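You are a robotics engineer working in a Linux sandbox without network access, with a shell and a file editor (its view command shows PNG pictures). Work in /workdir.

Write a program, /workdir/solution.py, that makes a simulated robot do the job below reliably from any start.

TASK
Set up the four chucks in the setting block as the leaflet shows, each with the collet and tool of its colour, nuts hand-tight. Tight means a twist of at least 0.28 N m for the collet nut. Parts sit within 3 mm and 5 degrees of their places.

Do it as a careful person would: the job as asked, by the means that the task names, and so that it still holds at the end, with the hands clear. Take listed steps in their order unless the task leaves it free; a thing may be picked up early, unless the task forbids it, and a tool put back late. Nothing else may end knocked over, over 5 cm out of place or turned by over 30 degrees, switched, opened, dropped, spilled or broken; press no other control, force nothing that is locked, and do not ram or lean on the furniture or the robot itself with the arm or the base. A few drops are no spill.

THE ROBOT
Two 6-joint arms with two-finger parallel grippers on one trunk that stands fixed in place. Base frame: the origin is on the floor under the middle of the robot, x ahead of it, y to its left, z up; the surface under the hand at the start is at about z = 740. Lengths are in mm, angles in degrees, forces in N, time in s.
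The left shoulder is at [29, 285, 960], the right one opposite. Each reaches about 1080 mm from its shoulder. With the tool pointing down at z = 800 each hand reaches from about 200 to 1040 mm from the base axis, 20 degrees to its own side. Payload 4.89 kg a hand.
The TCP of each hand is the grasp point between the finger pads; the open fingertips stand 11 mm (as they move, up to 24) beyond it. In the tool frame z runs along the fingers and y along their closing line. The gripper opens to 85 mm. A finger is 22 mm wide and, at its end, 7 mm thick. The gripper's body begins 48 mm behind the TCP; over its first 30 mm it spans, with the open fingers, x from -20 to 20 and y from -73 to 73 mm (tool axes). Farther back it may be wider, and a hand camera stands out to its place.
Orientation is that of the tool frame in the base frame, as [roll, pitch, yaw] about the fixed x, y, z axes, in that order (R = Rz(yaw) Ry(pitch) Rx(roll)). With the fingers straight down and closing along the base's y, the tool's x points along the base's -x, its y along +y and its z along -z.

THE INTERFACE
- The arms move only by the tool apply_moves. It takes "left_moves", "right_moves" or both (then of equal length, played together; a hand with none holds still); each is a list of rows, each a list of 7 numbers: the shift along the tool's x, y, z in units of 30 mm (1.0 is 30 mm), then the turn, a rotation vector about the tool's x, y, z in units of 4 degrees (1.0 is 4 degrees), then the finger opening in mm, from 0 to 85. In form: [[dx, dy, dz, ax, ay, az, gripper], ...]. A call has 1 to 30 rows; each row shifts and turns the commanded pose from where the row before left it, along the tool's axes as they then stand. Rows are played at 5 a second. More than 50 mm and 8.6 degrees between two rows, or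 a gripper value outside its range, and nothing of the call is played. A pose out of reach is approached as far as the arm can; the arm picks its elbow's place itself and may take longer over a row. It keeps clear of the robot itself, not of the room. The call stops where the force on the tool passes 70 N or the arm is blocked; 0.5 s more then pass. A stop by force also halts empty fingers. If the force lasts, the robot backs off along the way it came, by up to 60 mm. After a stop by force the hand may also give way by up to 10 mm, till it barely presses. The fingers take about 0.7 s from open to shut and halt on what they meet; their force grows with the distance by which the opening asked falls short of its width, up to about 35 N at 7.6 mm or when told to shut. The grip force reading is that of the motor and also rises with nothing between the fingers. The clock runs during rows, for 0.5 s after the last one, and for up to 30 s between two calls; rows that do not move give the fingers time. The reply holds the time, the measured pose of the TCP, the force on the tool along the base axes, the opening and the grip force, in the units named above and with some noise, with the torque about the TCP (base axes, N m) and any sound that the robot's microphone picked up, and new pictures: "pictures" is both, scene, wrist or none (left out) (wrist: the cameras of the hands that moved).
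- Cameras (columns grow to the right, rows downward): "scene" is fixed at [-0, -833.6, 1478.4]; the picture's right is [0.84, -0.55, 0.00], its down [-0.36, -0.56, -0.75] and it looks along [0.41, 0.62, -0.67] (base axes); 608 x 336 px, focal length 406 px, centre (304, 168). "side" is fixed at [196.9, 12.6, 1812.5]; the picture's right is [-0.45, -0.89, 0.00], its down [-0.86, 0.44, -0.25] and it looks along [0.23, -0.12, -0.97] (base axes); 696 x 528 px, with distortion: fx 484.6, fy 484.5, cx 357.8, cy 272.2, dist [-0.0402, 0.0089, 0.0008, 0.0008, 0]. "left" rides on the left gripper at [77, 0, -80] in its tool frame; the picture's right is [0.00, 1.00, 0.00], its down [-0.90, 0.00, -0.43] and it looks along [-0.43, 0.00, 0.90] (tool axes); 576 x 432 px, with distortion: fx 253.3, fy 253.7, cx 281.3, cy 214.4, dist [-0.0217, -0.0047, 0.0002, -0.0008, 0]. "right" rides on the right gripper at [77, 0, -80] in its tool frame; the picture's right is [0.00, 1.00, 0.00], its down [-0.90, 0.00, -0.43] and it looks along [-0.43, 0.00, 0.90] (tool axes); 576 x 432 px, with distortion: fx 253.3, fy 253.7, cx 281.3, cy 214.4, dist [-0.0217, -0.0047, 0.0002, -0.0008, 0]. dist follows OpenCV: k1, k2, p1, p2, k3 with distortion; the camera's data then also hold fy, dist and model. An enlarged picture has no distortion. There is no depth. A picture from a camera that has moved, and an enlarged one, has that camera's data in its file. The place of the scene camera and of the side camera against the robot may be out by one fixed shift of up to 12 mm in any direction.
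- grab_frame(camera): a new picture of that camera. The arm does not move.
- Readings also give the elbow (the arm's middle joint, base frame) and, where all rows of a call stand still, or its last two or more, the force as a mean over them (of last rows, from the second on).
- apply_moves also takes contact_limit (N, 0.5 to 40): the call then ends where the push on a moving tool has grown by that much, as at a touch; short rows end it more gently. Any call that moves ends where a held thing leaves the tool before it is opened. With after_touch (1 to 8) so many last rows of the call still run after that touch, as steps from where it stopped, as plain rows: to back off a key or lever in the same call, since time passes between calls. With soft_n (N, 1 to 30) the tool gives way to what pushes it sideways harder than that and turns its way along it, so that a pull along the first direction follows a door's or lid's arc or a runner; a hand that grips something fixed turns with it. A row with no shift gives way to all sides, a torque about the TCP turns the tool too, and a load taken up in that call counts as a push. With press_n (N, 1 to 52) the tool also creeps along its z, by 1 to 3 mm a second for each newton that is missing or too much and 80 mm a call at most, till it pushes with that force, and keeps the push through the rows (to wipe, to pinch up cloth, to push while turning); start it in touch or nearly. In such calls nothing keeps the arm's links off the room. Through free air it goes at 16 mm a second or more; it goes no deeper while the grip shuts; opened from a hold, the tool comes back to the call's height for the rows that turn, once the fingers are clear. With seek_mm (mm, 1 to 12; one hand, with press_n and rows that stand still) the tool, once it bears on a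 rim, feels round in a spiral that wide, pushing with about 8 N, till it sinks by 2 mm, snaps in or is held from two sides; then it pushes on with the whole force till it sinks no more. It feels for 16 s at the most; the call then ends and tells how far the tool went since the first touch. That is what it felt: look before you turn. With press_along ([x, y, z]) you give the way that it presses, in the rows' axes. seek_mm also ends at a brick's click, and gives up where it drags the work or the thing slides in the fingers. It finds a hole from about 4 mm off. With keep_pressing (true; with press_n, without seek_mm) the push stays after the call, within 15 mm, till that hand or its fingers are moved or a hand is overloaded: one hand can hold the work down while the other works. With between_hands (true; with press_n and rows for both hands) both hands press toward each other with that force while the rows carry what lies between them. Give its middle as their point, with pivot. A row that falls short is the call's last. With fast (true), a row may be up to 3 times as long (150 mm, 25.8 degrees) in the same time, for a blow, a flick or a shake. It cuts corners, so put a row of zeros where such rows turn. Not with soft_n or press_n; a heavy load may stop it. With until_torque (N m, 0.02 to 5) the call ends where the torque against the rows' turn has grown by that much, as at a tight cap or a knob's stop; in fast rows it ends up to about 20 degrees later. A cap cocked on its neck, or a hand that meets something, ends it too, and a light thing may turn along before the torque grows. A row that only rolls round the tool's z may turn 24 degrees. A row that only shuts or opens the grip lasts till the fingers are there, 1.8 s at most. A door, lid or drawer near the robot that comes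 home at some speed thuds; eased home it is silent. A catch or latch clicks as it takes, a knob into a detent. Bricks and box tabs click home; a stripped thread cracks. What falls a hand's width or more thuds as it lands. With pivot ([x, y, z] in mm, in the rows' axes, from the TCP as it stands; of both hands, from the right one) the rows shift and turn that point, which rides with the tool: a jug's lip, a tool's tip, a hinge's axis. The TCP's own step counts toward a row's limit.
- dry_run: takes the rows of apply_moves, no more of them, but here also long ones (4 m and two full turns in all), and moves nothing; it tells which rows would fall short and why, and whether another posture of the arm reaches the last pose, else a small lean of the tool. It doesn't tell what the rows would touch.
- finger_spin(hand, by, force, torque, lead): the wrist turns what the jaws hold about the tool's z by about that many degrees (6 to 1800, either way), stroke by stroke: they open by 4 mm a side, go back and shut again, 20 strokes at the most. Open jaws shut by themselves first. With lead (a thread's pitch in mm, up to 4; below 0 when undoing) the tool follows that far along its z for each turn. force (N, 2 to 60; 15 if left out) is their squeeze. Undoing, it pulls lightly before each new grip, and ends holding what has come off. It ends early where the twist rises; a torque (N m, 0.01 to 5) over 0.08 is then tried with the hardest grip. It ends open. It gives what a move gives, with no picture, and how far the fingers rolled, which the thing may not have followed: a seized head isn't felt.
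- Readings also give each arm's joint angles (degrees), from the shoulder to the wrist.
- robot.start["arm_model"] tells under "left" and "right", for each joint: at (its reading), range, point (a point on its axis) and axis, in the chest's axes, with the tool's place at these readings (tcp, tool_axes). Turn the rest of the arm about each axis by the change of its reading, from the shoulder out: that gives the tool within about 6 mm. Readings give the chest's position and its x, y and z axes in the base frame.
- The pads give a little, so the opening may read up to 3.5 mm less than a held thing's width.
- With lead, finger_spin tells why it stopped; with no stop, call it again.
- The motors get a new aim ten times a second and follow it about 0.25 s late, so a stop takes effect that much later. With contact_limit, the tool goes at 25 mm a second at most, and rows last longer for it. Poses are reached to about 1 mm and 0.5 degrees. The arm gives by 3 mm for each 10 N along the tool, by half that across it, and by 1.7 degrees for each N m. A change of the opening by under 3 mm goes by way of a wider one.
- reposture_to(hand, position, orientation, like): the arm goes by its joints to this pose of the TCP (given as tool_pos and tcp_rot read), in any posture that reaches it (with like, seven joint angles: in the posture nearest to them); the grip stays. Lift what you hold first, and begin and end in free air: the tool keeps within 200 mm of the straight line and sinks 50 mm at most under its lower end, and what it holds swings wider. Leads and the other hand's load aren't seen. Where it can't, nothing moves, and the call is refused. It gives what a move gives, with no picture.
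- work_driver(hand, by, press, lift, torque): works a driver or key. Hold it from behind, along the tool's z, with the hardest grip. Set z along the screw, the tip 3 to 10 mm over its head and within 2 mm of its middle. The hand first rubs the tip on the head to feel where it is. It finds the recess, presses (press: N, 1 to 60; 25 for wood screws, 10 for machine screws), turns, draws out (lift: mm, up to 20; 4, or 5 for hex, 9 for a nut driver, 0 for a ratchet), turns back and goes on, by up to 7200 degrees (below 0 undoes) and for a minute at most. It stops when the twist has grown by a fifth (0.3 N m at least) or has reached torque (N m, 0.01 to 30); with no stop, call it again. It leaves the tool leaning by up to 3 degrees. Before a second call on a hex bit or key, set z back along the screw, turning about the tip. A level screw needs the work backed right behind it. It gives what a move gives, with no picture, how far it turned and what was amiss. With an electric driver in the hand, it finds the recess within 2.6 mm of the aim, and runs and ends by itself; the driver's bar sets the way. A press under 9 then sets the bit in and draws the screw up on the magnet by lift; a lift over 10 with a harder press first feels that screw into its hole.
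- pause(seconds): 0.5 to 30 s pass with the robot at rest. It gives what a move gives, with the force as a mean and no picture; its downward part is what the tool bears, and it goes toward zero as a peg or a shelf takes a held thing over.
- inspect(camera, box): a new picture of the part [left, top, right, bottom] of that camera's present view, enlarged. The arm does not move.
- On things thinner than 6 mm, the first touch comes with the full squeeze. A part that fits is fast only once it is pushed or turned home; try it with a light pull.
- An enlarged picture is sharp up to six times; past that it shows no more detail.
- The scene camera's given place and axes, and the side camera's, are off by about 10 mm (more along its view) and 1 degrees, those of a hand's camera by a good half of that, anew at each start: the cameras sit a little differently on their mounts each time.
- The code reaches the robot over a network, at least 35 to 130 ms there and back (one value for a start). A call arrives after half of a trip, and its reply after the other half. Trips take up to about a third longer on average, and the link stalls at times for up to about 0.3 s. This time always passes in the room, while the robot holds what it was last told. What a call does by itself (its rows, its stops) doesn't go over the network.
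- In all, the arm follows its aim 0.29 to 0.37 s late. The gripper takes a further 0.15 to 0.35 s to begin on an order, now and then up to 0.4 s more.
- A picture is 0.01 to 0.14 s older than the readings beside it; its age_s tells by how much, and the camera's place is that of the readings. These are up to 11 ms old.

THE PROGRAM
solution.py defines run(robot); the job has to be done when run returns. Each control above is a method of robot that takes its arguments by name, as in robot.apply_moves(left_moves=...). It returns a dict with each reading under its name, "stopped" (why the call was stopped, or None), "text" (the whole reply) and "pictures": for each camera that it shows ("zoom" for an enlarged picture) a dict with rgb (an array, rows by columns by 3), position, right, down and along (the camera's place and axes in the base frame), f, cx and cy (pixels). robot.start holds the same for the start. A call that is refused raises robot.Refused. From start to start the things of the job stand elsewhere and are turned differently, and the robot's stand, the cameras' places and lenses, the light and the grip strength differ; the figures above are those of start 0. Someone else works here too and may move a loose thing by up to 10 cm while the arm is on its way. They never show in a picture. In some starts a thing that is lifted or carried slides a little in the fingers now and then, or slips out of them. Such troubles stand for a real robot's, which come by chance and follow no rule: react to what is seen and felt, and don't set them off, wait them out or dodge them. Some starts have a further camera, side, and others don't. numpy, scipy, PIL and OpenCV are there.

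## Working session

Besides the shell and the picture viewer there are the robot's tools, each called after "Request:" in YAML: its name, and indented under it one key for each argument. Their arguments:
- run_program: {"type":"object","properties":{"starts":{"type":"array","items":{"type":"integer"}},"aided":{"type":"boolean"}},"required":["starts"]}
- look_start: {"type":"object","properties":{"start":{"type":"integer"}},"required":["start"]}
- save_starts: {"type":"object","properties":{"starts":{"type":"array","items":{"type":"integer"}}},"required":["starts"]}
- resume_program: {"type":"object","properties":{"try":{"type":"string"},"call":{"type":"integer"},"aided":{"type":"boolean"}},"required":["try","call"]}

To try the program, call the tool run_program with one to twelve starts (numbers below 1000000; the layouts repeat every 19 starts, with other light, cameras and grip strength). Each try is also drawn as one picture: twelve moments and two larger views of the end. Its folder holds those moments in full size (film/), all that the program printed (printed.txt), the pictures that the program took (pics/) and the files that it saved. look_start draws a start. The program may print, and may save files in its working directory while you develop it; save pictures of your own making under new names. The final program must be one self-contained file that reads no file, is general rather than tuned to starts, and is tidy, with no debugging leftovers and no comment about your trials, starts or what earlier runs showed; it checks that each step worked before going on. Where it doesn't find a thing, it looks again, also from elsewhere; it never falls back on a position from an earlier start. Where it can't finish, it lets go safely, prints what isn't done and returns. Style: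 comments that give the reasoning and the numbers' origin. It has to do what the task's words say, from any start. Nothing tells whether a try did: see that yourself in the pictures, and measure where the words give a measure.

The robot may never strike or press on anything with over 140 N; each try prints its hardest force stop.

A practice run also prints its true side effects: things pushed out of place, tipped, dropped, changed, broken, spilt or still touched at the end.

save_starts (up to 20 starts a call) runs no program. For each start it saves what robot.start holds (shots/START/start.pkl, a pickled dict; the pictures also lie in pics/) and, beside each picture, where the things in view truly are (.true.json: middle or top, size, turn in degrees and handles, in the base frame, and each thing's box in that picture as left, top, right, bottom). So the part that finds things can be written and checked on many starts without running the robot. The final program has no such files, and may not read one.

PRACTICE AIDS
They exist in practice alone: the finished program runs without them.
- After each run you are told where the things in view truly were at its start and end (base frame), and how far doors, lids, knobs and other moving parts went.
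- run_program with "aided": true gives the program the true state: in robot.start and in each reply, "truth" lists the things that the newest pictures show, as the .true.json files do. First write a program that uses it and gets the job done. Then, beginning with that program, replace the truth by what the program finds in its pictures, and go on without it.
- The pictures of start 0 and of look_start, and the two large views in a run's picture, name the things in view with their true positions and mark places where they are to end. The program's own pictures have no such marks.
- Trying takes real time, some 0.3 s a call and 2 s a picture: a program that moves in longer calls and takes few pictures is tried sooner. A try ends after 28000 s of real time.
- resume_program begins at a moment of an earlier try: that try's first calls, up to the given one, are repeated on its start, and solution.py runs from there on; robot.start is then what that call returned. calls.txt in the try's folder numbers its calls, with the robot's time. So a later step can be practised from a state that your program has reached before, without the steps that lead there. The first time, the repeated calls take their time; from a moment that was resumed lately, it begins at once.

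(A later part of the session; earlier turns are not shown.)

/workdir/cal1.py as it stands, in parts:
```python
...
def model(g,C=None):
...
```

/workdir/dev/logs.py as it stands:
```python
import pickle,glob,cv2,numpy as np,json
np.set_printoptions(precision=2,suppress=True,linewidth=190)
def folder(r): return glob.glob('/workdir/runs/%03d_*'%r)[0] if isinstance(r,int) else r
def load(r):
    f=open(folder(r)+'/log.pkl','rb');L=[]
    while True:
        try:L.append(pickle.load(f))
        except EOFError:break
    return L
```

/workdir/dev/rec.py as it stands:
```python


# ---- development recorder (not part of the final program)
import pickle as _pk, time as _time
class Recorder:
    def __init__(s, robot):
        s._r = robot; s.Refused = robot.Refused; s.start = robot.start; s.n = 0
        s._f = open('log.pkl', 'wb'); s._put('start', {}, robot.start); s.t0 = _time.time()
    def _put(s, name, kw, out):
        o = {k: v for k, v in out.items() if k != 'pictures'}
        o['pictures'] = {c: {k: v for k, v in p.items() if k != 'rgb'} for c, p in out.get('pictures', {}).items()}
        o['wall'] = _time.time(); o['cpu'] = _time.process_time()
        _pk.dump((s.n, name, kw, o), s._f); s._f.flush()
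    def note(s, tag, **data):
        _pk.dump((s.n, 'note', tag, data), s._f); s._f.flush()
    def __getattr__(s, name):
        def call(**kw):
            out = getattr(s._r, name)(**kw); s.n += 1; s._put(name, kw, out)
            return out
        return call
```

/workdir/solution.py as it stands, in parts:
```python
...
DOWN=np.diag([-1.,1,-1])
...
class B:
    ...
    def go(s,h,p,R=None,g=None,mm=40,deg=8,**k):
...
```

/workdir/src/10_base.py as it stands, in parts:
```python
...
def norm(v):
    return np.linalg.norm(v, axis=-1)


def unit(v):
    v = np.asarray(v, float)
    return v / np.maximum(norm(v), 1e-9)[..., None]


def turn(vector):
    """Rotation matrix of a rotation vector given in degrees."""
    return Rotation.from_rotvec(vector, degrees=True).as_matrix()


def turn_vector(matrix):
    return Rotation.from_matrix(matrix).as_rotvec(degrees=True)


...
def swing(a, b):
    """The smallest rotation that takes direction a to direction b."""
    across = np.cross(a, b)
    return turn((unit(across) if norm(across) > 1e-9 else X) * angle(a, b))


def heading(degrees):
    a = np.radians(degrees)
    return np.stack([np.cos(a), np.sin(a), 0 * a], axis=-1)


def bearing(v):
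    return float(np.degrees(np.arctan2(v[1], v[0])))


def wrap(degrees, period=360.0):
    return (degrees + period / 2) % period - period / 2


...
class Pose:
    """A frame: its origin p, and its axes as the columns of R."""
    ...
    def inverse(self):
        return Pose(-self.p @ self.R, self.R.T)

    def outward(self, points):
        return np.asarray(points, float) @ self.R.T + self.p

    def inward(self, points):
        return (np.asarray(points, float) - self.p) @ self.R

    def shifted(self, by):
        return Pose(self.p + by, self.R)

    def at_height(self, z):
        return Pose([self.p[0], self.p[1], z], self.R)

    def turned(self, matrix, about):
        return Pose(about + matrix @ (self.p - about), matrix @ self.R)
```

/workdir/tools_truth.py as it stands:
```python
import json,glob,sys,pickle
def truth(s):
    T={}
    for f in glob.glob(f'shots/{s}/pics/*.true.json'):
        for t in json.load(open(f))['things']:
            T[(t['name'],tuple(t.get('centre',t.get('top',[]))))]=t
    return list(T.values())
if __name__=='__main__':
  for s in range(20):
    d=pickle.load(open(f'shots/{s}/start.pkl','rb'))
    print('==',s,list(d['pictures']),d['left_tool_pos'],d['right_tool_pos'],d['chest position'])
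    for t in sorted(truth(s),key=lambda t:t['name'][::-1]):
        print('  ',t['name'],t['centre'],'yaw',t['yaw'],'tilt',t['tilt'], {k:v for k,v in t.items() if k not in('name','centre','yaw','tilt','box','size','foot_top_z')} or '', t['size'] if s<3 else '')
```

```bash
cd /workdir; cat > src/20_view.py <<'E'


# ---------------------------------------------------------------- the gripper's shape

def fingertip(opening):
    """How far the fingertips stand beyond the TCP.

    They swing on 57.5 mm links, which gives the stated 11 mm when open and 24 mm when shut.
    """
    return np.sqrt(57.5 ** 2 - (opening / 2 - 5.5) ** 2) - 33.0


def hand_boxes(opening):
    """The hand as boxes (low corner, high corner) in the tool frame, fingers first."""
    y, tip = opening / 2, fingertip(opening)
    finger = [((-11, y, tip - 20), (11, y + 10, tip)),
              ((-11, y, tip - 38), (11, y + 15, tip - 20)),
              ((-20, y, -60), (20, max(y + 32, 64), tip - 38))]
    mirrored = [((a[0], -b[1], a[2]), (b[0], -a[1], b[2])) for a, b in finger]
    body = [((-20, -45, -78), (20, 45, -48)),
            ((-42, -48, -150), (42, 48, -62)),
            ((40, -26, -130), (108, 26, -62))]      # the camera and its bracket
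    return np.array(finger + mirrored + body, float)


def box_gap(points, boxes):
    """Distance from each point to each box, shaped (points, boxes)."""
    p = points[:, None]
    return norm(np.maximum(np.maximum(boxes[:, 0] - p, p - boxes[:, 1]), 0))


def boxes_hide(eye, points, boxes):
    """Whether any box lies on the line of sight to each point."""
    way = (points - eye)[:, None] + 1e-9
    a, b = (boxes[:, 0] - eye) / way, (boxes[:, 1] - eye) / way
    enter, leave = np.minimum(a, b).max(axis=2), np.maximum(a, b).min(axis=2)
    return ((enter < leave) & (enter < 1) & (leave > 0)).any(axis=1)


# ---------------------------------------------------------------- pictures

MOUNT = Pose([77, 0, -80], turn(Y * -25.4) @ turn(Z * 90))      # a hand camera, as stated


class View:
    """A hand camera's picture, free of distortion, with the pose it was taken from."""

    def __init__(self, picture, arm):
        self.arm, self.opening = arm, arm.opening
        self.f, self.middle = picture["f"], np.array([picture["cx"], picture["cy"]])
        rgb = np.ascontiguousarray(picture["rgb"], np.uint8)
        if "dist" in picture:
            ideal = np.array([[self.f, 0, self.middle[0]], [0, self.f, self.middle[1]], [0, 0, 1]])
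            lens = ideal.copy()
            lens[1, 1] = picture["fy"]
            rgb = cv2.undistort(rgb, lens, np.array(picture["dist"], float), None, ideal)
        self.size = np.array(rgb.shape[1::-1])
        # In logarithms, exposure and colour cast only add constants; the 10 tames dark grain.
        self.log = cv2.GaussianBlur(np.log(rgb.astype(np.float32) + 10), (0, 0), 0.7)
        # The picture's axes are finer than the tool's angles. Its place can be 1 mm off the
        # tool's reading, and it is that reading which the arm is steered by.
        axes = np.array([picture[k] for k in ("right", "down", "along")], float).T
        self.reading = Pose(arm.read("tool_pos"), Rotation.from_matrix(axes).as_matrix() @ MOUNT.R.T)

    @property
    def hand(self):
        return self.reading.shifted(self.arm.bias)

    @property
    def eye(self):
        return self.hand @ self.arm.mount

    def project(self, points):
        q = self.eye.inward(points)
        return q[..., :2] / np.maximum(q[..., 2:], 1) * self.f + self.middle

    def on_level(self, pixels, z):
        """Where the rays through these pixels meet the height z."""
        eye = self.eye
        flat = (np.asarray(pixels, float) - self.middle) / self.f
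        ray = flat @ eye.R[:, :2].T + eye.axis
        return eye.p + ray * (z - eye.p[2]) / np.minimum(ray[..., 2:], -1e-3)

    def frames(self, pixels, margin=3):
        return ((pixels > margin) & (pixels < self.size - 1 - margin)).all(axis=-1)

    def sees(self, points):
        """Whether the points are in the picture and not behind the hand's own fingers."""
        boxes = hand_boxes(self.opening)[:-1] + np.array([[-1], [1]]) * 0.8
        hidden = boxes_hide(self.arm.mount.p, self.hand.inward(points), boxes)
        return self.frames(self.project(points)) & ~hidden

    def open_mask(self, margin=3.0):
        """1 where the picture shows the room and 0 where it shows the hand."""
        mask = np.ones(self.size[::-1], np.float32)
        corners = np.indices((2, 2, 2)).reshape(3, -1).T
        for low, high in hand_boxes(self.opening)[:-1]:
            box = np.where(corners, high + margin, low - margin)
            fill_hull(mask, self.project(self.hand.outward(box)), 0)
        return mask


def fill_hull(image, pixels, value):
    hull = cv2.convexHull(np.round(np.clip(pixels, -4000, 4000) * 8).astype(np.int32))
    cv2.fillConvexPoly(image, hull, value, shift=3)


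def sample(image, pixels, border=cv2.BORDER_REPLICATE):
    """The image's values on a two-dimensional array of pixel positions."""
    return cv2.remap(image, pixels.astype(np.float32), None, cv2.INTER_LINEAR, borderMode=border)


def level_grid(low, high, step, z):
    x, y = np.meshgrid(np.arange(low[0], high[0], step), np.arange(low[1], high[1], step),
                       indexing="ij")
    return np.dstack([x, y, np.full(x.shape, z, float)])
E
cat > src/50_arm.py <<'E'


# ---------------------------------------------------------------- the arms

def lean_and_yaw(R):
    """Split tool axes into a lean (rotation vector) and a yaw from straight down."""
    lean = swing(-Z, R[:, 2])
    return turn_vector(lean), bearing((lean.T @ R @ DOWN)[:, 0])


def tool_axes(yaw, lean=(0, 0, 0)):
    return turn(np.array(lean, float)) @ turn(Z * yaw) @ DOWN


def look_pose(target, distance, yaw, slope, off_axis=0.0):
    """The tool's pose when its camera sees the target `slope` degrees below the horizontal.

    The fingers hide all from 11 degrees beyond the optical axis on, so the target is put
    `off_axis` degrees to the other side of it.
    """
    R = turn(Z * yaw) @ turn(Y * (slope - off_axis - 64.6)) @ DOWN
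    sight = turn(Z * yaw) @ turn(Y * slope) @ X
    return Pose(target - distance * sight - R @ MOUNT.p, R)


def steps(start, waypoints, mm=45.0, degrees=8.2):
    """Poses along straight pieces through the waypoints, no farther apart than a row may go."""
    poses = []
    for end in waypoints:
        twist = turn_vector(start.R.T @ end.R)
        n = int(max(1, np.ceil(norm(end.p - start.p) / mm), np.ceil(norm(twist) / degrees)))
        poses += [Pose(start.p + (end.p - start.p) * k / n, start.R @ turn(twist * k / n))
                  for k in range(1, n + 1)]
        start = end
    return poses


class Linkage:
    """An arm's joints, to judge reach and the wrist's room before anything moves."""

    def __init__(self, model, chest):
        live = [k for k, (low, high) in enumerate(model["range"]) if high > low]
        self.home = np.array(model["at"])[live]
        self.limits = np.array(model["range"])[live]
        self.points = chest.outward(model["point"])[live]
        self.axes = unit(np.array(model["axis"])[live] @ chest.R.T)
        self.tool = chest @ Pose(model["tcp"], np.array(model["tool_axes"]).T)

    def forward(self, joints):
        frame, points, axes = Pose(), [], []
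        turns = turn(self.axes * (joints - self.home)[:, None])
        for point, axis, R in zip(self.points, self.axes, turns):
            points.append(frame.outward(point))
            axes.append(frame.R @ axis)
            frame = frame @ Pose(point - R @ point, R)
        return frame @ self.tool, np.array(points), np.array(axes)

    def solve(self, pose):
        """Joint angles and joint places for a pose, in the start's posture; None if out of reach."""
        base = self.points[0]
        wrist = self.tool.inward(self.points[4])
        swung = wrap(bearing(pose.outward(wrist * Z) - base) - bearing(self.tool.p - base))
        yawed = lean_and_yaw(pose.R)[1] - lean_and_yaw(self.tool.R)[1]
        joints = self.home.copy()
        joints[0] += swung * self.axes[0, 2]
        joints[5] += wrap(yawed - swung) * self.axes[5, 2]
        for _ in range(25):
            tool, points, axes = self.forward(joints)
            # A radian is weighed as 300 mm, about the length of the hand.
            miss = np.r_[pose.p - tool.p, 300 * np.radians(turn_vector(pose.R @ tool.R.T))]
            if norm(miss) < 0.5:
                joints[5] = wrap(joints[5])
                spare = np.minimum(joints - self.limits[:, 0], self.limits[:, 1] - joints)
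                # A nearly straight elbow follows badly, hence the 20 degrees.
                return (joints, points) if spare.min() > 3 and joints[2] > 20 else None
            jacobian = np.hstack([np.cross(axes, tool.p - points), 300 * axes]).T
            step = np.degrees(np.linalg.solve(jacobian.T @ jacobian + 25 * np.eye(6), jacobian.T @ miss))
            joints += step * min(1, 25 / abs(step).max())
        return None

    def yaw(self, pose):
        """The pose's yaw, counted so that going from one to another never crosses the wrist's stop."""
        yaw = lean_and_yaw(pose.R)[1]
        solved = self.solve(pose)
        near = bearing(pose.p - self.points[0])
        if solved:
            near = lean_and_yaw(self.tool.R)[1] + (solved[0] - self.home)[[0, 5]] @ self.axes[[0, 5], 2]
        return near + wrap(yaw - near)


class Arm:
    """One arm: its readings, its commanded pose and its camera."""

    def __init__(self, robot, name):
        self.robot, self.name, self.reply = robot, name, robot.start
        self.side = 1 if name == "left" else -1
        chest = Pose(robot.start["chest position"], np.array(robot.start["chest axes"]).T)
        self.linkage = Linkage(robot.start["arm_model"][name], chest)
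        self.mount = MOUNT              # the camera's true seat, found by calibration
        self.bias = np.zeros(3)         # from this arm's readings to the frame common to both
        self.tint = np.zeros(3)         # the camera's colour cast
        self.aim, self.doubt = self.pose, 1.0
        self.grip = 85.0

    def read(self, what):
        return np.array(self.reply[f"{self.name}_{what}"], float)

    @property
    def pose(self):
        R = Rotation.from_euler("xyz", self.read("tcp_rot"), degrees=True).as_matrix()
        return Pose(self.read("tool_pos") + self.bias, R)

    @property
    def opening(self):
        return float(self.read("opening"))

    def rows(self, poses):
        rows, last = [], self.aim
        for pose in poses:
            step = last.inverse() @ pose
            rows.append(np.r_[step.p / 30, turn_vector(step.R) / 4, self.grip].round(5).tolist())
            last = pose
        return {f"{self.name}_moves": rows}

    def play(self, poses, **options):
        """Run through the poses, one a row; returns why the arm stopped early, or None."""
        for first in range(0, len(poses), 30):
            batch = poses[first:first + 30]
            self.reply = self.robot.apply_moves(**self.rows(batch), **options)
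            way = max(norm(p.p - self.aim.p) + norm(turn_vector(p.R.T @ self.aim.R)) for p in batch)
            self.aim = batch[-1]
            if self.reply["stopped"] or norm(self.pose.p - self.aim.p) > 8:
                self.lose_aim()
                return self.reply["stopped"] or "fell short"
            if way > 0.01 and not options:
                scatter = (0.35 if way < 6 else 0.9) ** 2
                gain = self.doubt / (self.doubt + scatter)
                self.doubt = self.doubt * (1 - gain) + 0.002
                pose = self.pose
                self.aim = Pose(self.aim.p + gain * (pose.p - self.aim.p),
                                turn(gain * turn_vector(pose.R @ self.aim.R.T)) @ self.aim.R)
        return None

    def lose_aim(self):
        self.aim, self.doubt = self.pose, 25.0

    def move(self, *waypoints, mm=45.0, rest=2, **options):
        return self.play(steps(self.aim, waypoints, mm) + [waypoints[-1]] * rest, **options)

    def can_follow(self, waypoints):
        try:
            reply = self.robot.dry_run(**self.rows(waypoints))
        except self.robot.Refused:
            return False
        return "every row is in reach" in reply

    def wide_view(self):
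        return View(self.robot.grab_frame(camera=self.name)["pictures"][self.name], self)

    def close_view(self, points, margin):
        """An enlarged picture that takes in the points, with `margin` mm around them."""
        lens = self.robot.start["pictures"][self.name]
        size = np.array(lens["rgb"].shape[1::-1])
        q = (self.pose @ self.mount).inward(np.atleast_2d(points))
        depth = np.maximum(q[:, 2:], 30)
        pixels = q[:, :2] / depth * lens["f"] + (lens["cx"], lens["cy"])
        low = (pixels - margin * lens["f"] / depth).min(axis=0)
        high = (pixels + margin * lens["f"] / depth).max(axis=0)
        half = size / 2 * np.clip(((high - low) / size).max(), 1 / 6, 0.9)    # sharp up to six times
        middle = np.clip((low + high) / 2, half, size - half)
        box = np.r_[middle - half, middle + half].round().astype(int).tolist()
        return View(self.robot.inspect(camera=self.name, box=box)["pictures"]["zoom"], self)
E
cat > src/40_block.py <<'E'


# ---------------------------------------------------------------- the setting block

class Block:
    """The setting block. Its frame lies mid-way on the socket rings' top, y toward socket T1."""

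    TOP = TABLE + 72.0
    PITCH = 78.5

    def __init__(self, pose):
        self.pose = pose

    def socket(self, k):
        return self.pose.outward([0, (1.5 - k) * self.PITCH, 0])

    @classmethod
    def spot(cls, view, around=None):
        """Match the block's top (dark holes and keys on a light face) in one view."""
        step = 2.0
        if around is None:
            grid, yaws = level_grid((150, -800), (1150, 800), step, cls.TOP), np.arange(-42, 43, 2)
        else:
            grid = level_grid(around.p - 200, around.p + 200, step, cls.TOP)
            yaws = [bearing(around.R[:, 0])]
        pixels = view.project(grid)
        valid = sample(view.open_mask(), pixels, cv2.BORDER_CONSTANT)
        # The blue channel sets the light grey block off against both holes and wood.
        shade = sample(np.ascontiguousarray(view.log[..., 2]), pixels)
        shade = (shade - cv2.blur(shade * valid, (41, 41)) / (cv2.blur(valid, (41, 41)) + 1e-3)) * valid
        best = (-1, None)
        for yaw in yaws:
            R = turn(Z * yaw)
            x, y, _ = np.moveaxis(level_grid((-170, -170), (171, 171), step, 0) @ R, 2, 0)
            face = ((abs(x) < 32) & (abs(y) < 150)).astype(np.float32)
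            y = wrap(y - cls.PITCH / 2, cls.PITCH)
            light = (np.hypot(x, y) > 17) & ((abs(x) > 7) | (abs(y) > 26))
            pattern = ((light - light[face > 0].mean()) * face).astype(np.float32)
            # The added grain keeps plain surfaces from matching by chance.
            energy = cv2.matchTemplate(shade ** 2 + 0.01, face, cv2.TM_CCORR)
            match = cv2.matchTemplate(shade, pattern, cv2.TM_CCORR) / np.sqrt(energy * (pattern ** 2).sum())
            i, j = np.unravel_index(match.argmax(), match.shape)
            if match[i, j] > best[0]:
                best = (match[i, j], Pose(grid[i + 85, j + 85], R))
        return best
E
cat > build.sh <<'E'
#!/bin/bash
# usage: build.sh [experiment.py]  -> lib.py (the program) and solution.py
cd /workdir; cat src/*.py > lib.py
if [ -n "$1" ]; then cat lib.py dev/rec.py "$@" > solution.py; else cp lib.py solution.py; fi
python3 -c "import ast;ast.parse(open('solution.py').read())"
E
chmod +x build.sh; ./build.sh; cat > t1.py <<'E'
import sys;sys.path.insert(0,'dev')
from logs import *
from lib import *
from tools_truth import truth
import time
class Rb: pass
for s in range(19):
    r=Rb();r.start=pickle.load(open(f'shots/{s}/start.pkl','rb'))
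    ref=np.array([t['centre'] for t in truth(s) if 'drill' in t['name']][0])+[90,296,0]
    o=[]
    for h in('left','right'):
        a=Arm(r,h);v=View(r.start['pictures'][h],a);t=time.time()
        sc,p=Block.spot(v);o+=[round(float(sc),2),(p.p-ref)[:2],round(bearing(p.R[:,0])),round(time.time()-t,2)]
    print(s,ref[:2],*o)
im=r.start['pictures'][h]['rgb'][:,:,::-1].copy();m=v.open_mask(0);im[cv2.morphologyEx(m,cv2.MORPH_GRADIENT,np.ones((2,2)))>0]=(0,0,255);cv2.imwrite('v/a.png',cv2.resize((255*(im/255)**.6).astype('u1'),None,fx=1.5,fy=1.5))
t=time.time();print(a.linkage.solve(Pose([640,-130,1080],turn(Y*-30)@DOWN)),time.time()-t)
E
python3 t1.py
```

```text
0 [ 580. -220.] 0.64 [ -2. 160.] 4 0.33 0.78 [  0. -10.] 0 0.32
1 [480. -70.] 0.72 [ -2. -10.] 0 0.32 0.48 [ 176. -118.] 12 0.33
2 [530. -70.] 0.46 [344. 340.] 0 0.32 0.82 [0. 2.] 0 0.33
3 [ 480. -220.] 0.49 [366. 456.] 0 0.32 0.85 [-4.  0.] 0 0.32
4 [ 530. -170.] 0.61 [-2. 16.] 0 0.31 0.85 [-6. -2.] 0 0.33
5 [ 480. -170.] 0.57 [-2.  0.] 0 0.32 0.56 [-6.  2.] 0 0.29
6 [ 580. -220.] 0.68 [ 0. -2.] 0 0.27 0.72 [-2. -2.] 0 0.26
7 [ 480. -120.] 0.76 [2. 2.] 0 0.27 0.84 [-2. 10.] 0 0.28
8 [ 480. -120.] 0.44 [332. 380.] -4 0.27 0.85 [-8. -4.] 0 0.27
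9 [530. -70.] 0.53 [-64. 188.] 0 0.29 0.81 [-2. -8.] 0 0.3
10 [ 480. -120.] 0.51 [358. 410.] 0 0.29 0.73 [ 2. -2.] 0 0.31
11 [530. -20.] 0.49 [-60. 196.] 2 0.3 0.82 [2. 0.] 0 0.31
12 [530. -70.] 0.46 [354. 402.] -2 0.31 0.76 [ 4. -4.] 0 0.3
13 [ 480. -220.] 0.48 [126. 218.] -8 0.31 0.83 [-2. -4.] 0 0.32
14 [630. -70.] 0.71 [ 0. -2.] 0 0.32 0.8 [ -6. -10.] 0 0.3
15 [ 480. -220.] 0.5 [-58. 198.] 4 0.31 0.82 [ 0. -4.] 0 0.3
16 [ 530. -170.] 0.72 [14. -8.] 0 0.31 0.82 [ 6. -2.] 0 0.3
17 [830.  30.] 0.47 [-180.  522.] -36 0.32 0.6 [ -10. -162.] -4 0.32
18 [730. -70.] 0.73 [0. 0.] 0 0.31 0.78 [8. 0.] 0 0.3
(array([ 18.03,   9.69, 100.86, 139.31,  98.89,  15.73]), array([[  59.83, -420.12,  960.  ],
       [  17.14, -288.87,  960.  ],
       [ 125.63, -391.35, 1378.92],
       [ 474.74, -277.87, 1241.46],
       [ 435.5 , -157.07, 1241.47],
       [ 568.86, -130.02, 1202.99]])) 0.0019230842590332031
```

View /workdir/v/a.png

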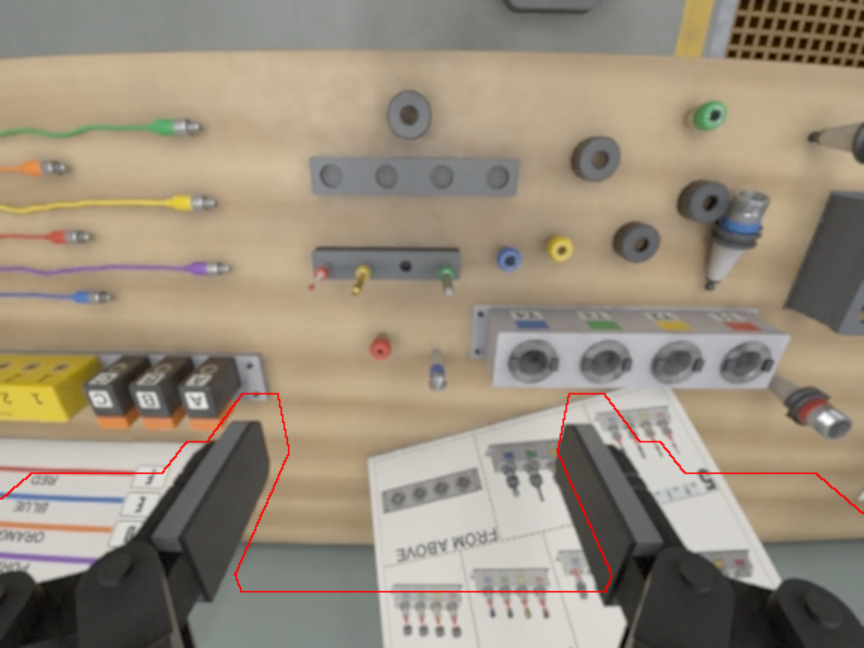

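```bash
cd /workdir; cat > dev/e_collect.py <<'E'

def route(arm, a, b):
    (l0, _), (l1, _) = lean_and_yaw(a.R), lean_and_yaw(b.R)
    y0, y1 = arm.linkage.yaw(a), arm.linkage.yaw(b)
    n = int(max(1, np.ceil(norm(b.p - a.p) / 44), np.ceil(np.hypot(y1 - y0, norm(l1 - l0)) / 7.5)))
    return [Pose(a.p + (b.p - a.p) * t, tool_axes(y0 + (y1 - y0) * t, l0 + (l1 - l0) * t)) for t in np.arange(1, n + 1) / n]

def run(robot):
    robot = Recorder(robot)
    out = open('out.txt', 'w')
    def say(*a): print(*a, file=out, flush=True)
    arms = {h: Arm(robot, h) for h in ('left', 'right')}
    T = robot.start['truth']
    ref = np.array([t['centre'] for t in T if 'drill' in t['name']][0]) + [90, 296, 0]; ref[2] = 812
    def go(arm, pose):
        r = route(arm, arm.aim, pose)
        if not arm.can_follow(r[::-3][::-1]):
            say('cannot', arm.name, pose.p); return False
        s = arm.play(r + [pose] * 2)
        if s: say('stopped', s)
        return not s
    def park(arm): go(arm, Pose([430, arm.side * 560, 1120], DOWN))
    def look(arm, target, dist, yaw, slope, off=0, zmin=935):
        base = look_pose(target, dist, yaw, slope, off)
        ax = unit(np.cross(target - arm.linkage.points[0], Z))
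        for lean in (0, 10, -10, 20, -20, 30, -30):
            p = base.turned(turn(ax * lean), target)
            if p.p[2] < zmin: p = p.shifted(unit((p @ MOUNT).p - target) * (zmin - p.p[2]) * 1.2)
            if arm.linkage.solve(p) and go(arm, p): return True
        return False
    for h, o in (('right', 'left'), ('left', 'right')):
        arm = arms[h]; park(arms[o])
        for x, ys in ((-190, (400, 240, 80)), (30, (80, 240, 400))):
            for y in ys:
                if look(arm, np.array([ref[0] + x, ref[1] + arm.side * y, TABLE]), 390, 0, 85, 14):
                    arm.wide_view(); robot.note('survey', hand=h)
        target = ref + [0, arm.side * 78, 0]
        for dist, yaw, slope in ((300, -90, 70), (230, -45, 55), (300, 0, 85), (200, 0, 62), (330, 0, 45), (230, 45, 55), (300, 90, 70)):
            if look(arm, target, dist, yaw, slope, zmin=920):
                arm.close_view([target - Y * 40, target + Y * 40], 38); robot.note('cal', hand=h)
        arm.close_view(arm.pose.outward([[0, 45, 5], [0, -45, 5]]), 12); robot.note('fingers', hand=h)
        mine = sorted([t for t in T if (t['centre'][1] > -60) == (h == 'left')], key=lambda t: t['centre'][1] * arm.side)
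        yaws = [45, -45]
        for t in mine:
            c = np.array(t['centre'])
            for yaw in yaws:
                if look(arm, c, 250, yaw, 65):
                    L = t['size'][2] / 2
                    if t['tilt'] < 10: arm.close_view([c - Z * L, c + Z * L], t['size'][0] / 2 + 12)
                    else: arm.close_view([c], L + 15)
                    robot.note('part', hand=h, truth=t)
            yaws = yaws[::-1]
    park(arms['left'])
    rng = np.random.default_rng(int(abs(robot.start['left_tool_pos'][0]) * 10))
    for k in range(60):
        arm = arms['right' if k % 3 else 'left']
        p = np.array([rng.uniform(215, 300), rng.uniform(-660, -100), rng.choice([775, 810, 865])])
        pose = Pose(p, tool_axes(rng.uniform(-180, 180), heading(rng.uniform(0, 360)) * rng.choice([0, 0, 20, 40])))
        sol = arm.linkage.solve(pose); top = pose.at_height(1000)
        if not sol or not arm.linkage.solve(top): continue
        r = route(arm, arm.aim, top)[::-3][::-1] + [pose]
        o = robot.dry_run(**arm.rows(r))
        robot.note('dry', hand=arm.name, p=pose.p, R=pose.R, text=o['text'], n=len(r), joints=sol[0])
E
./build.sh dev/e_collect.py
```

```text
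(no output)
```

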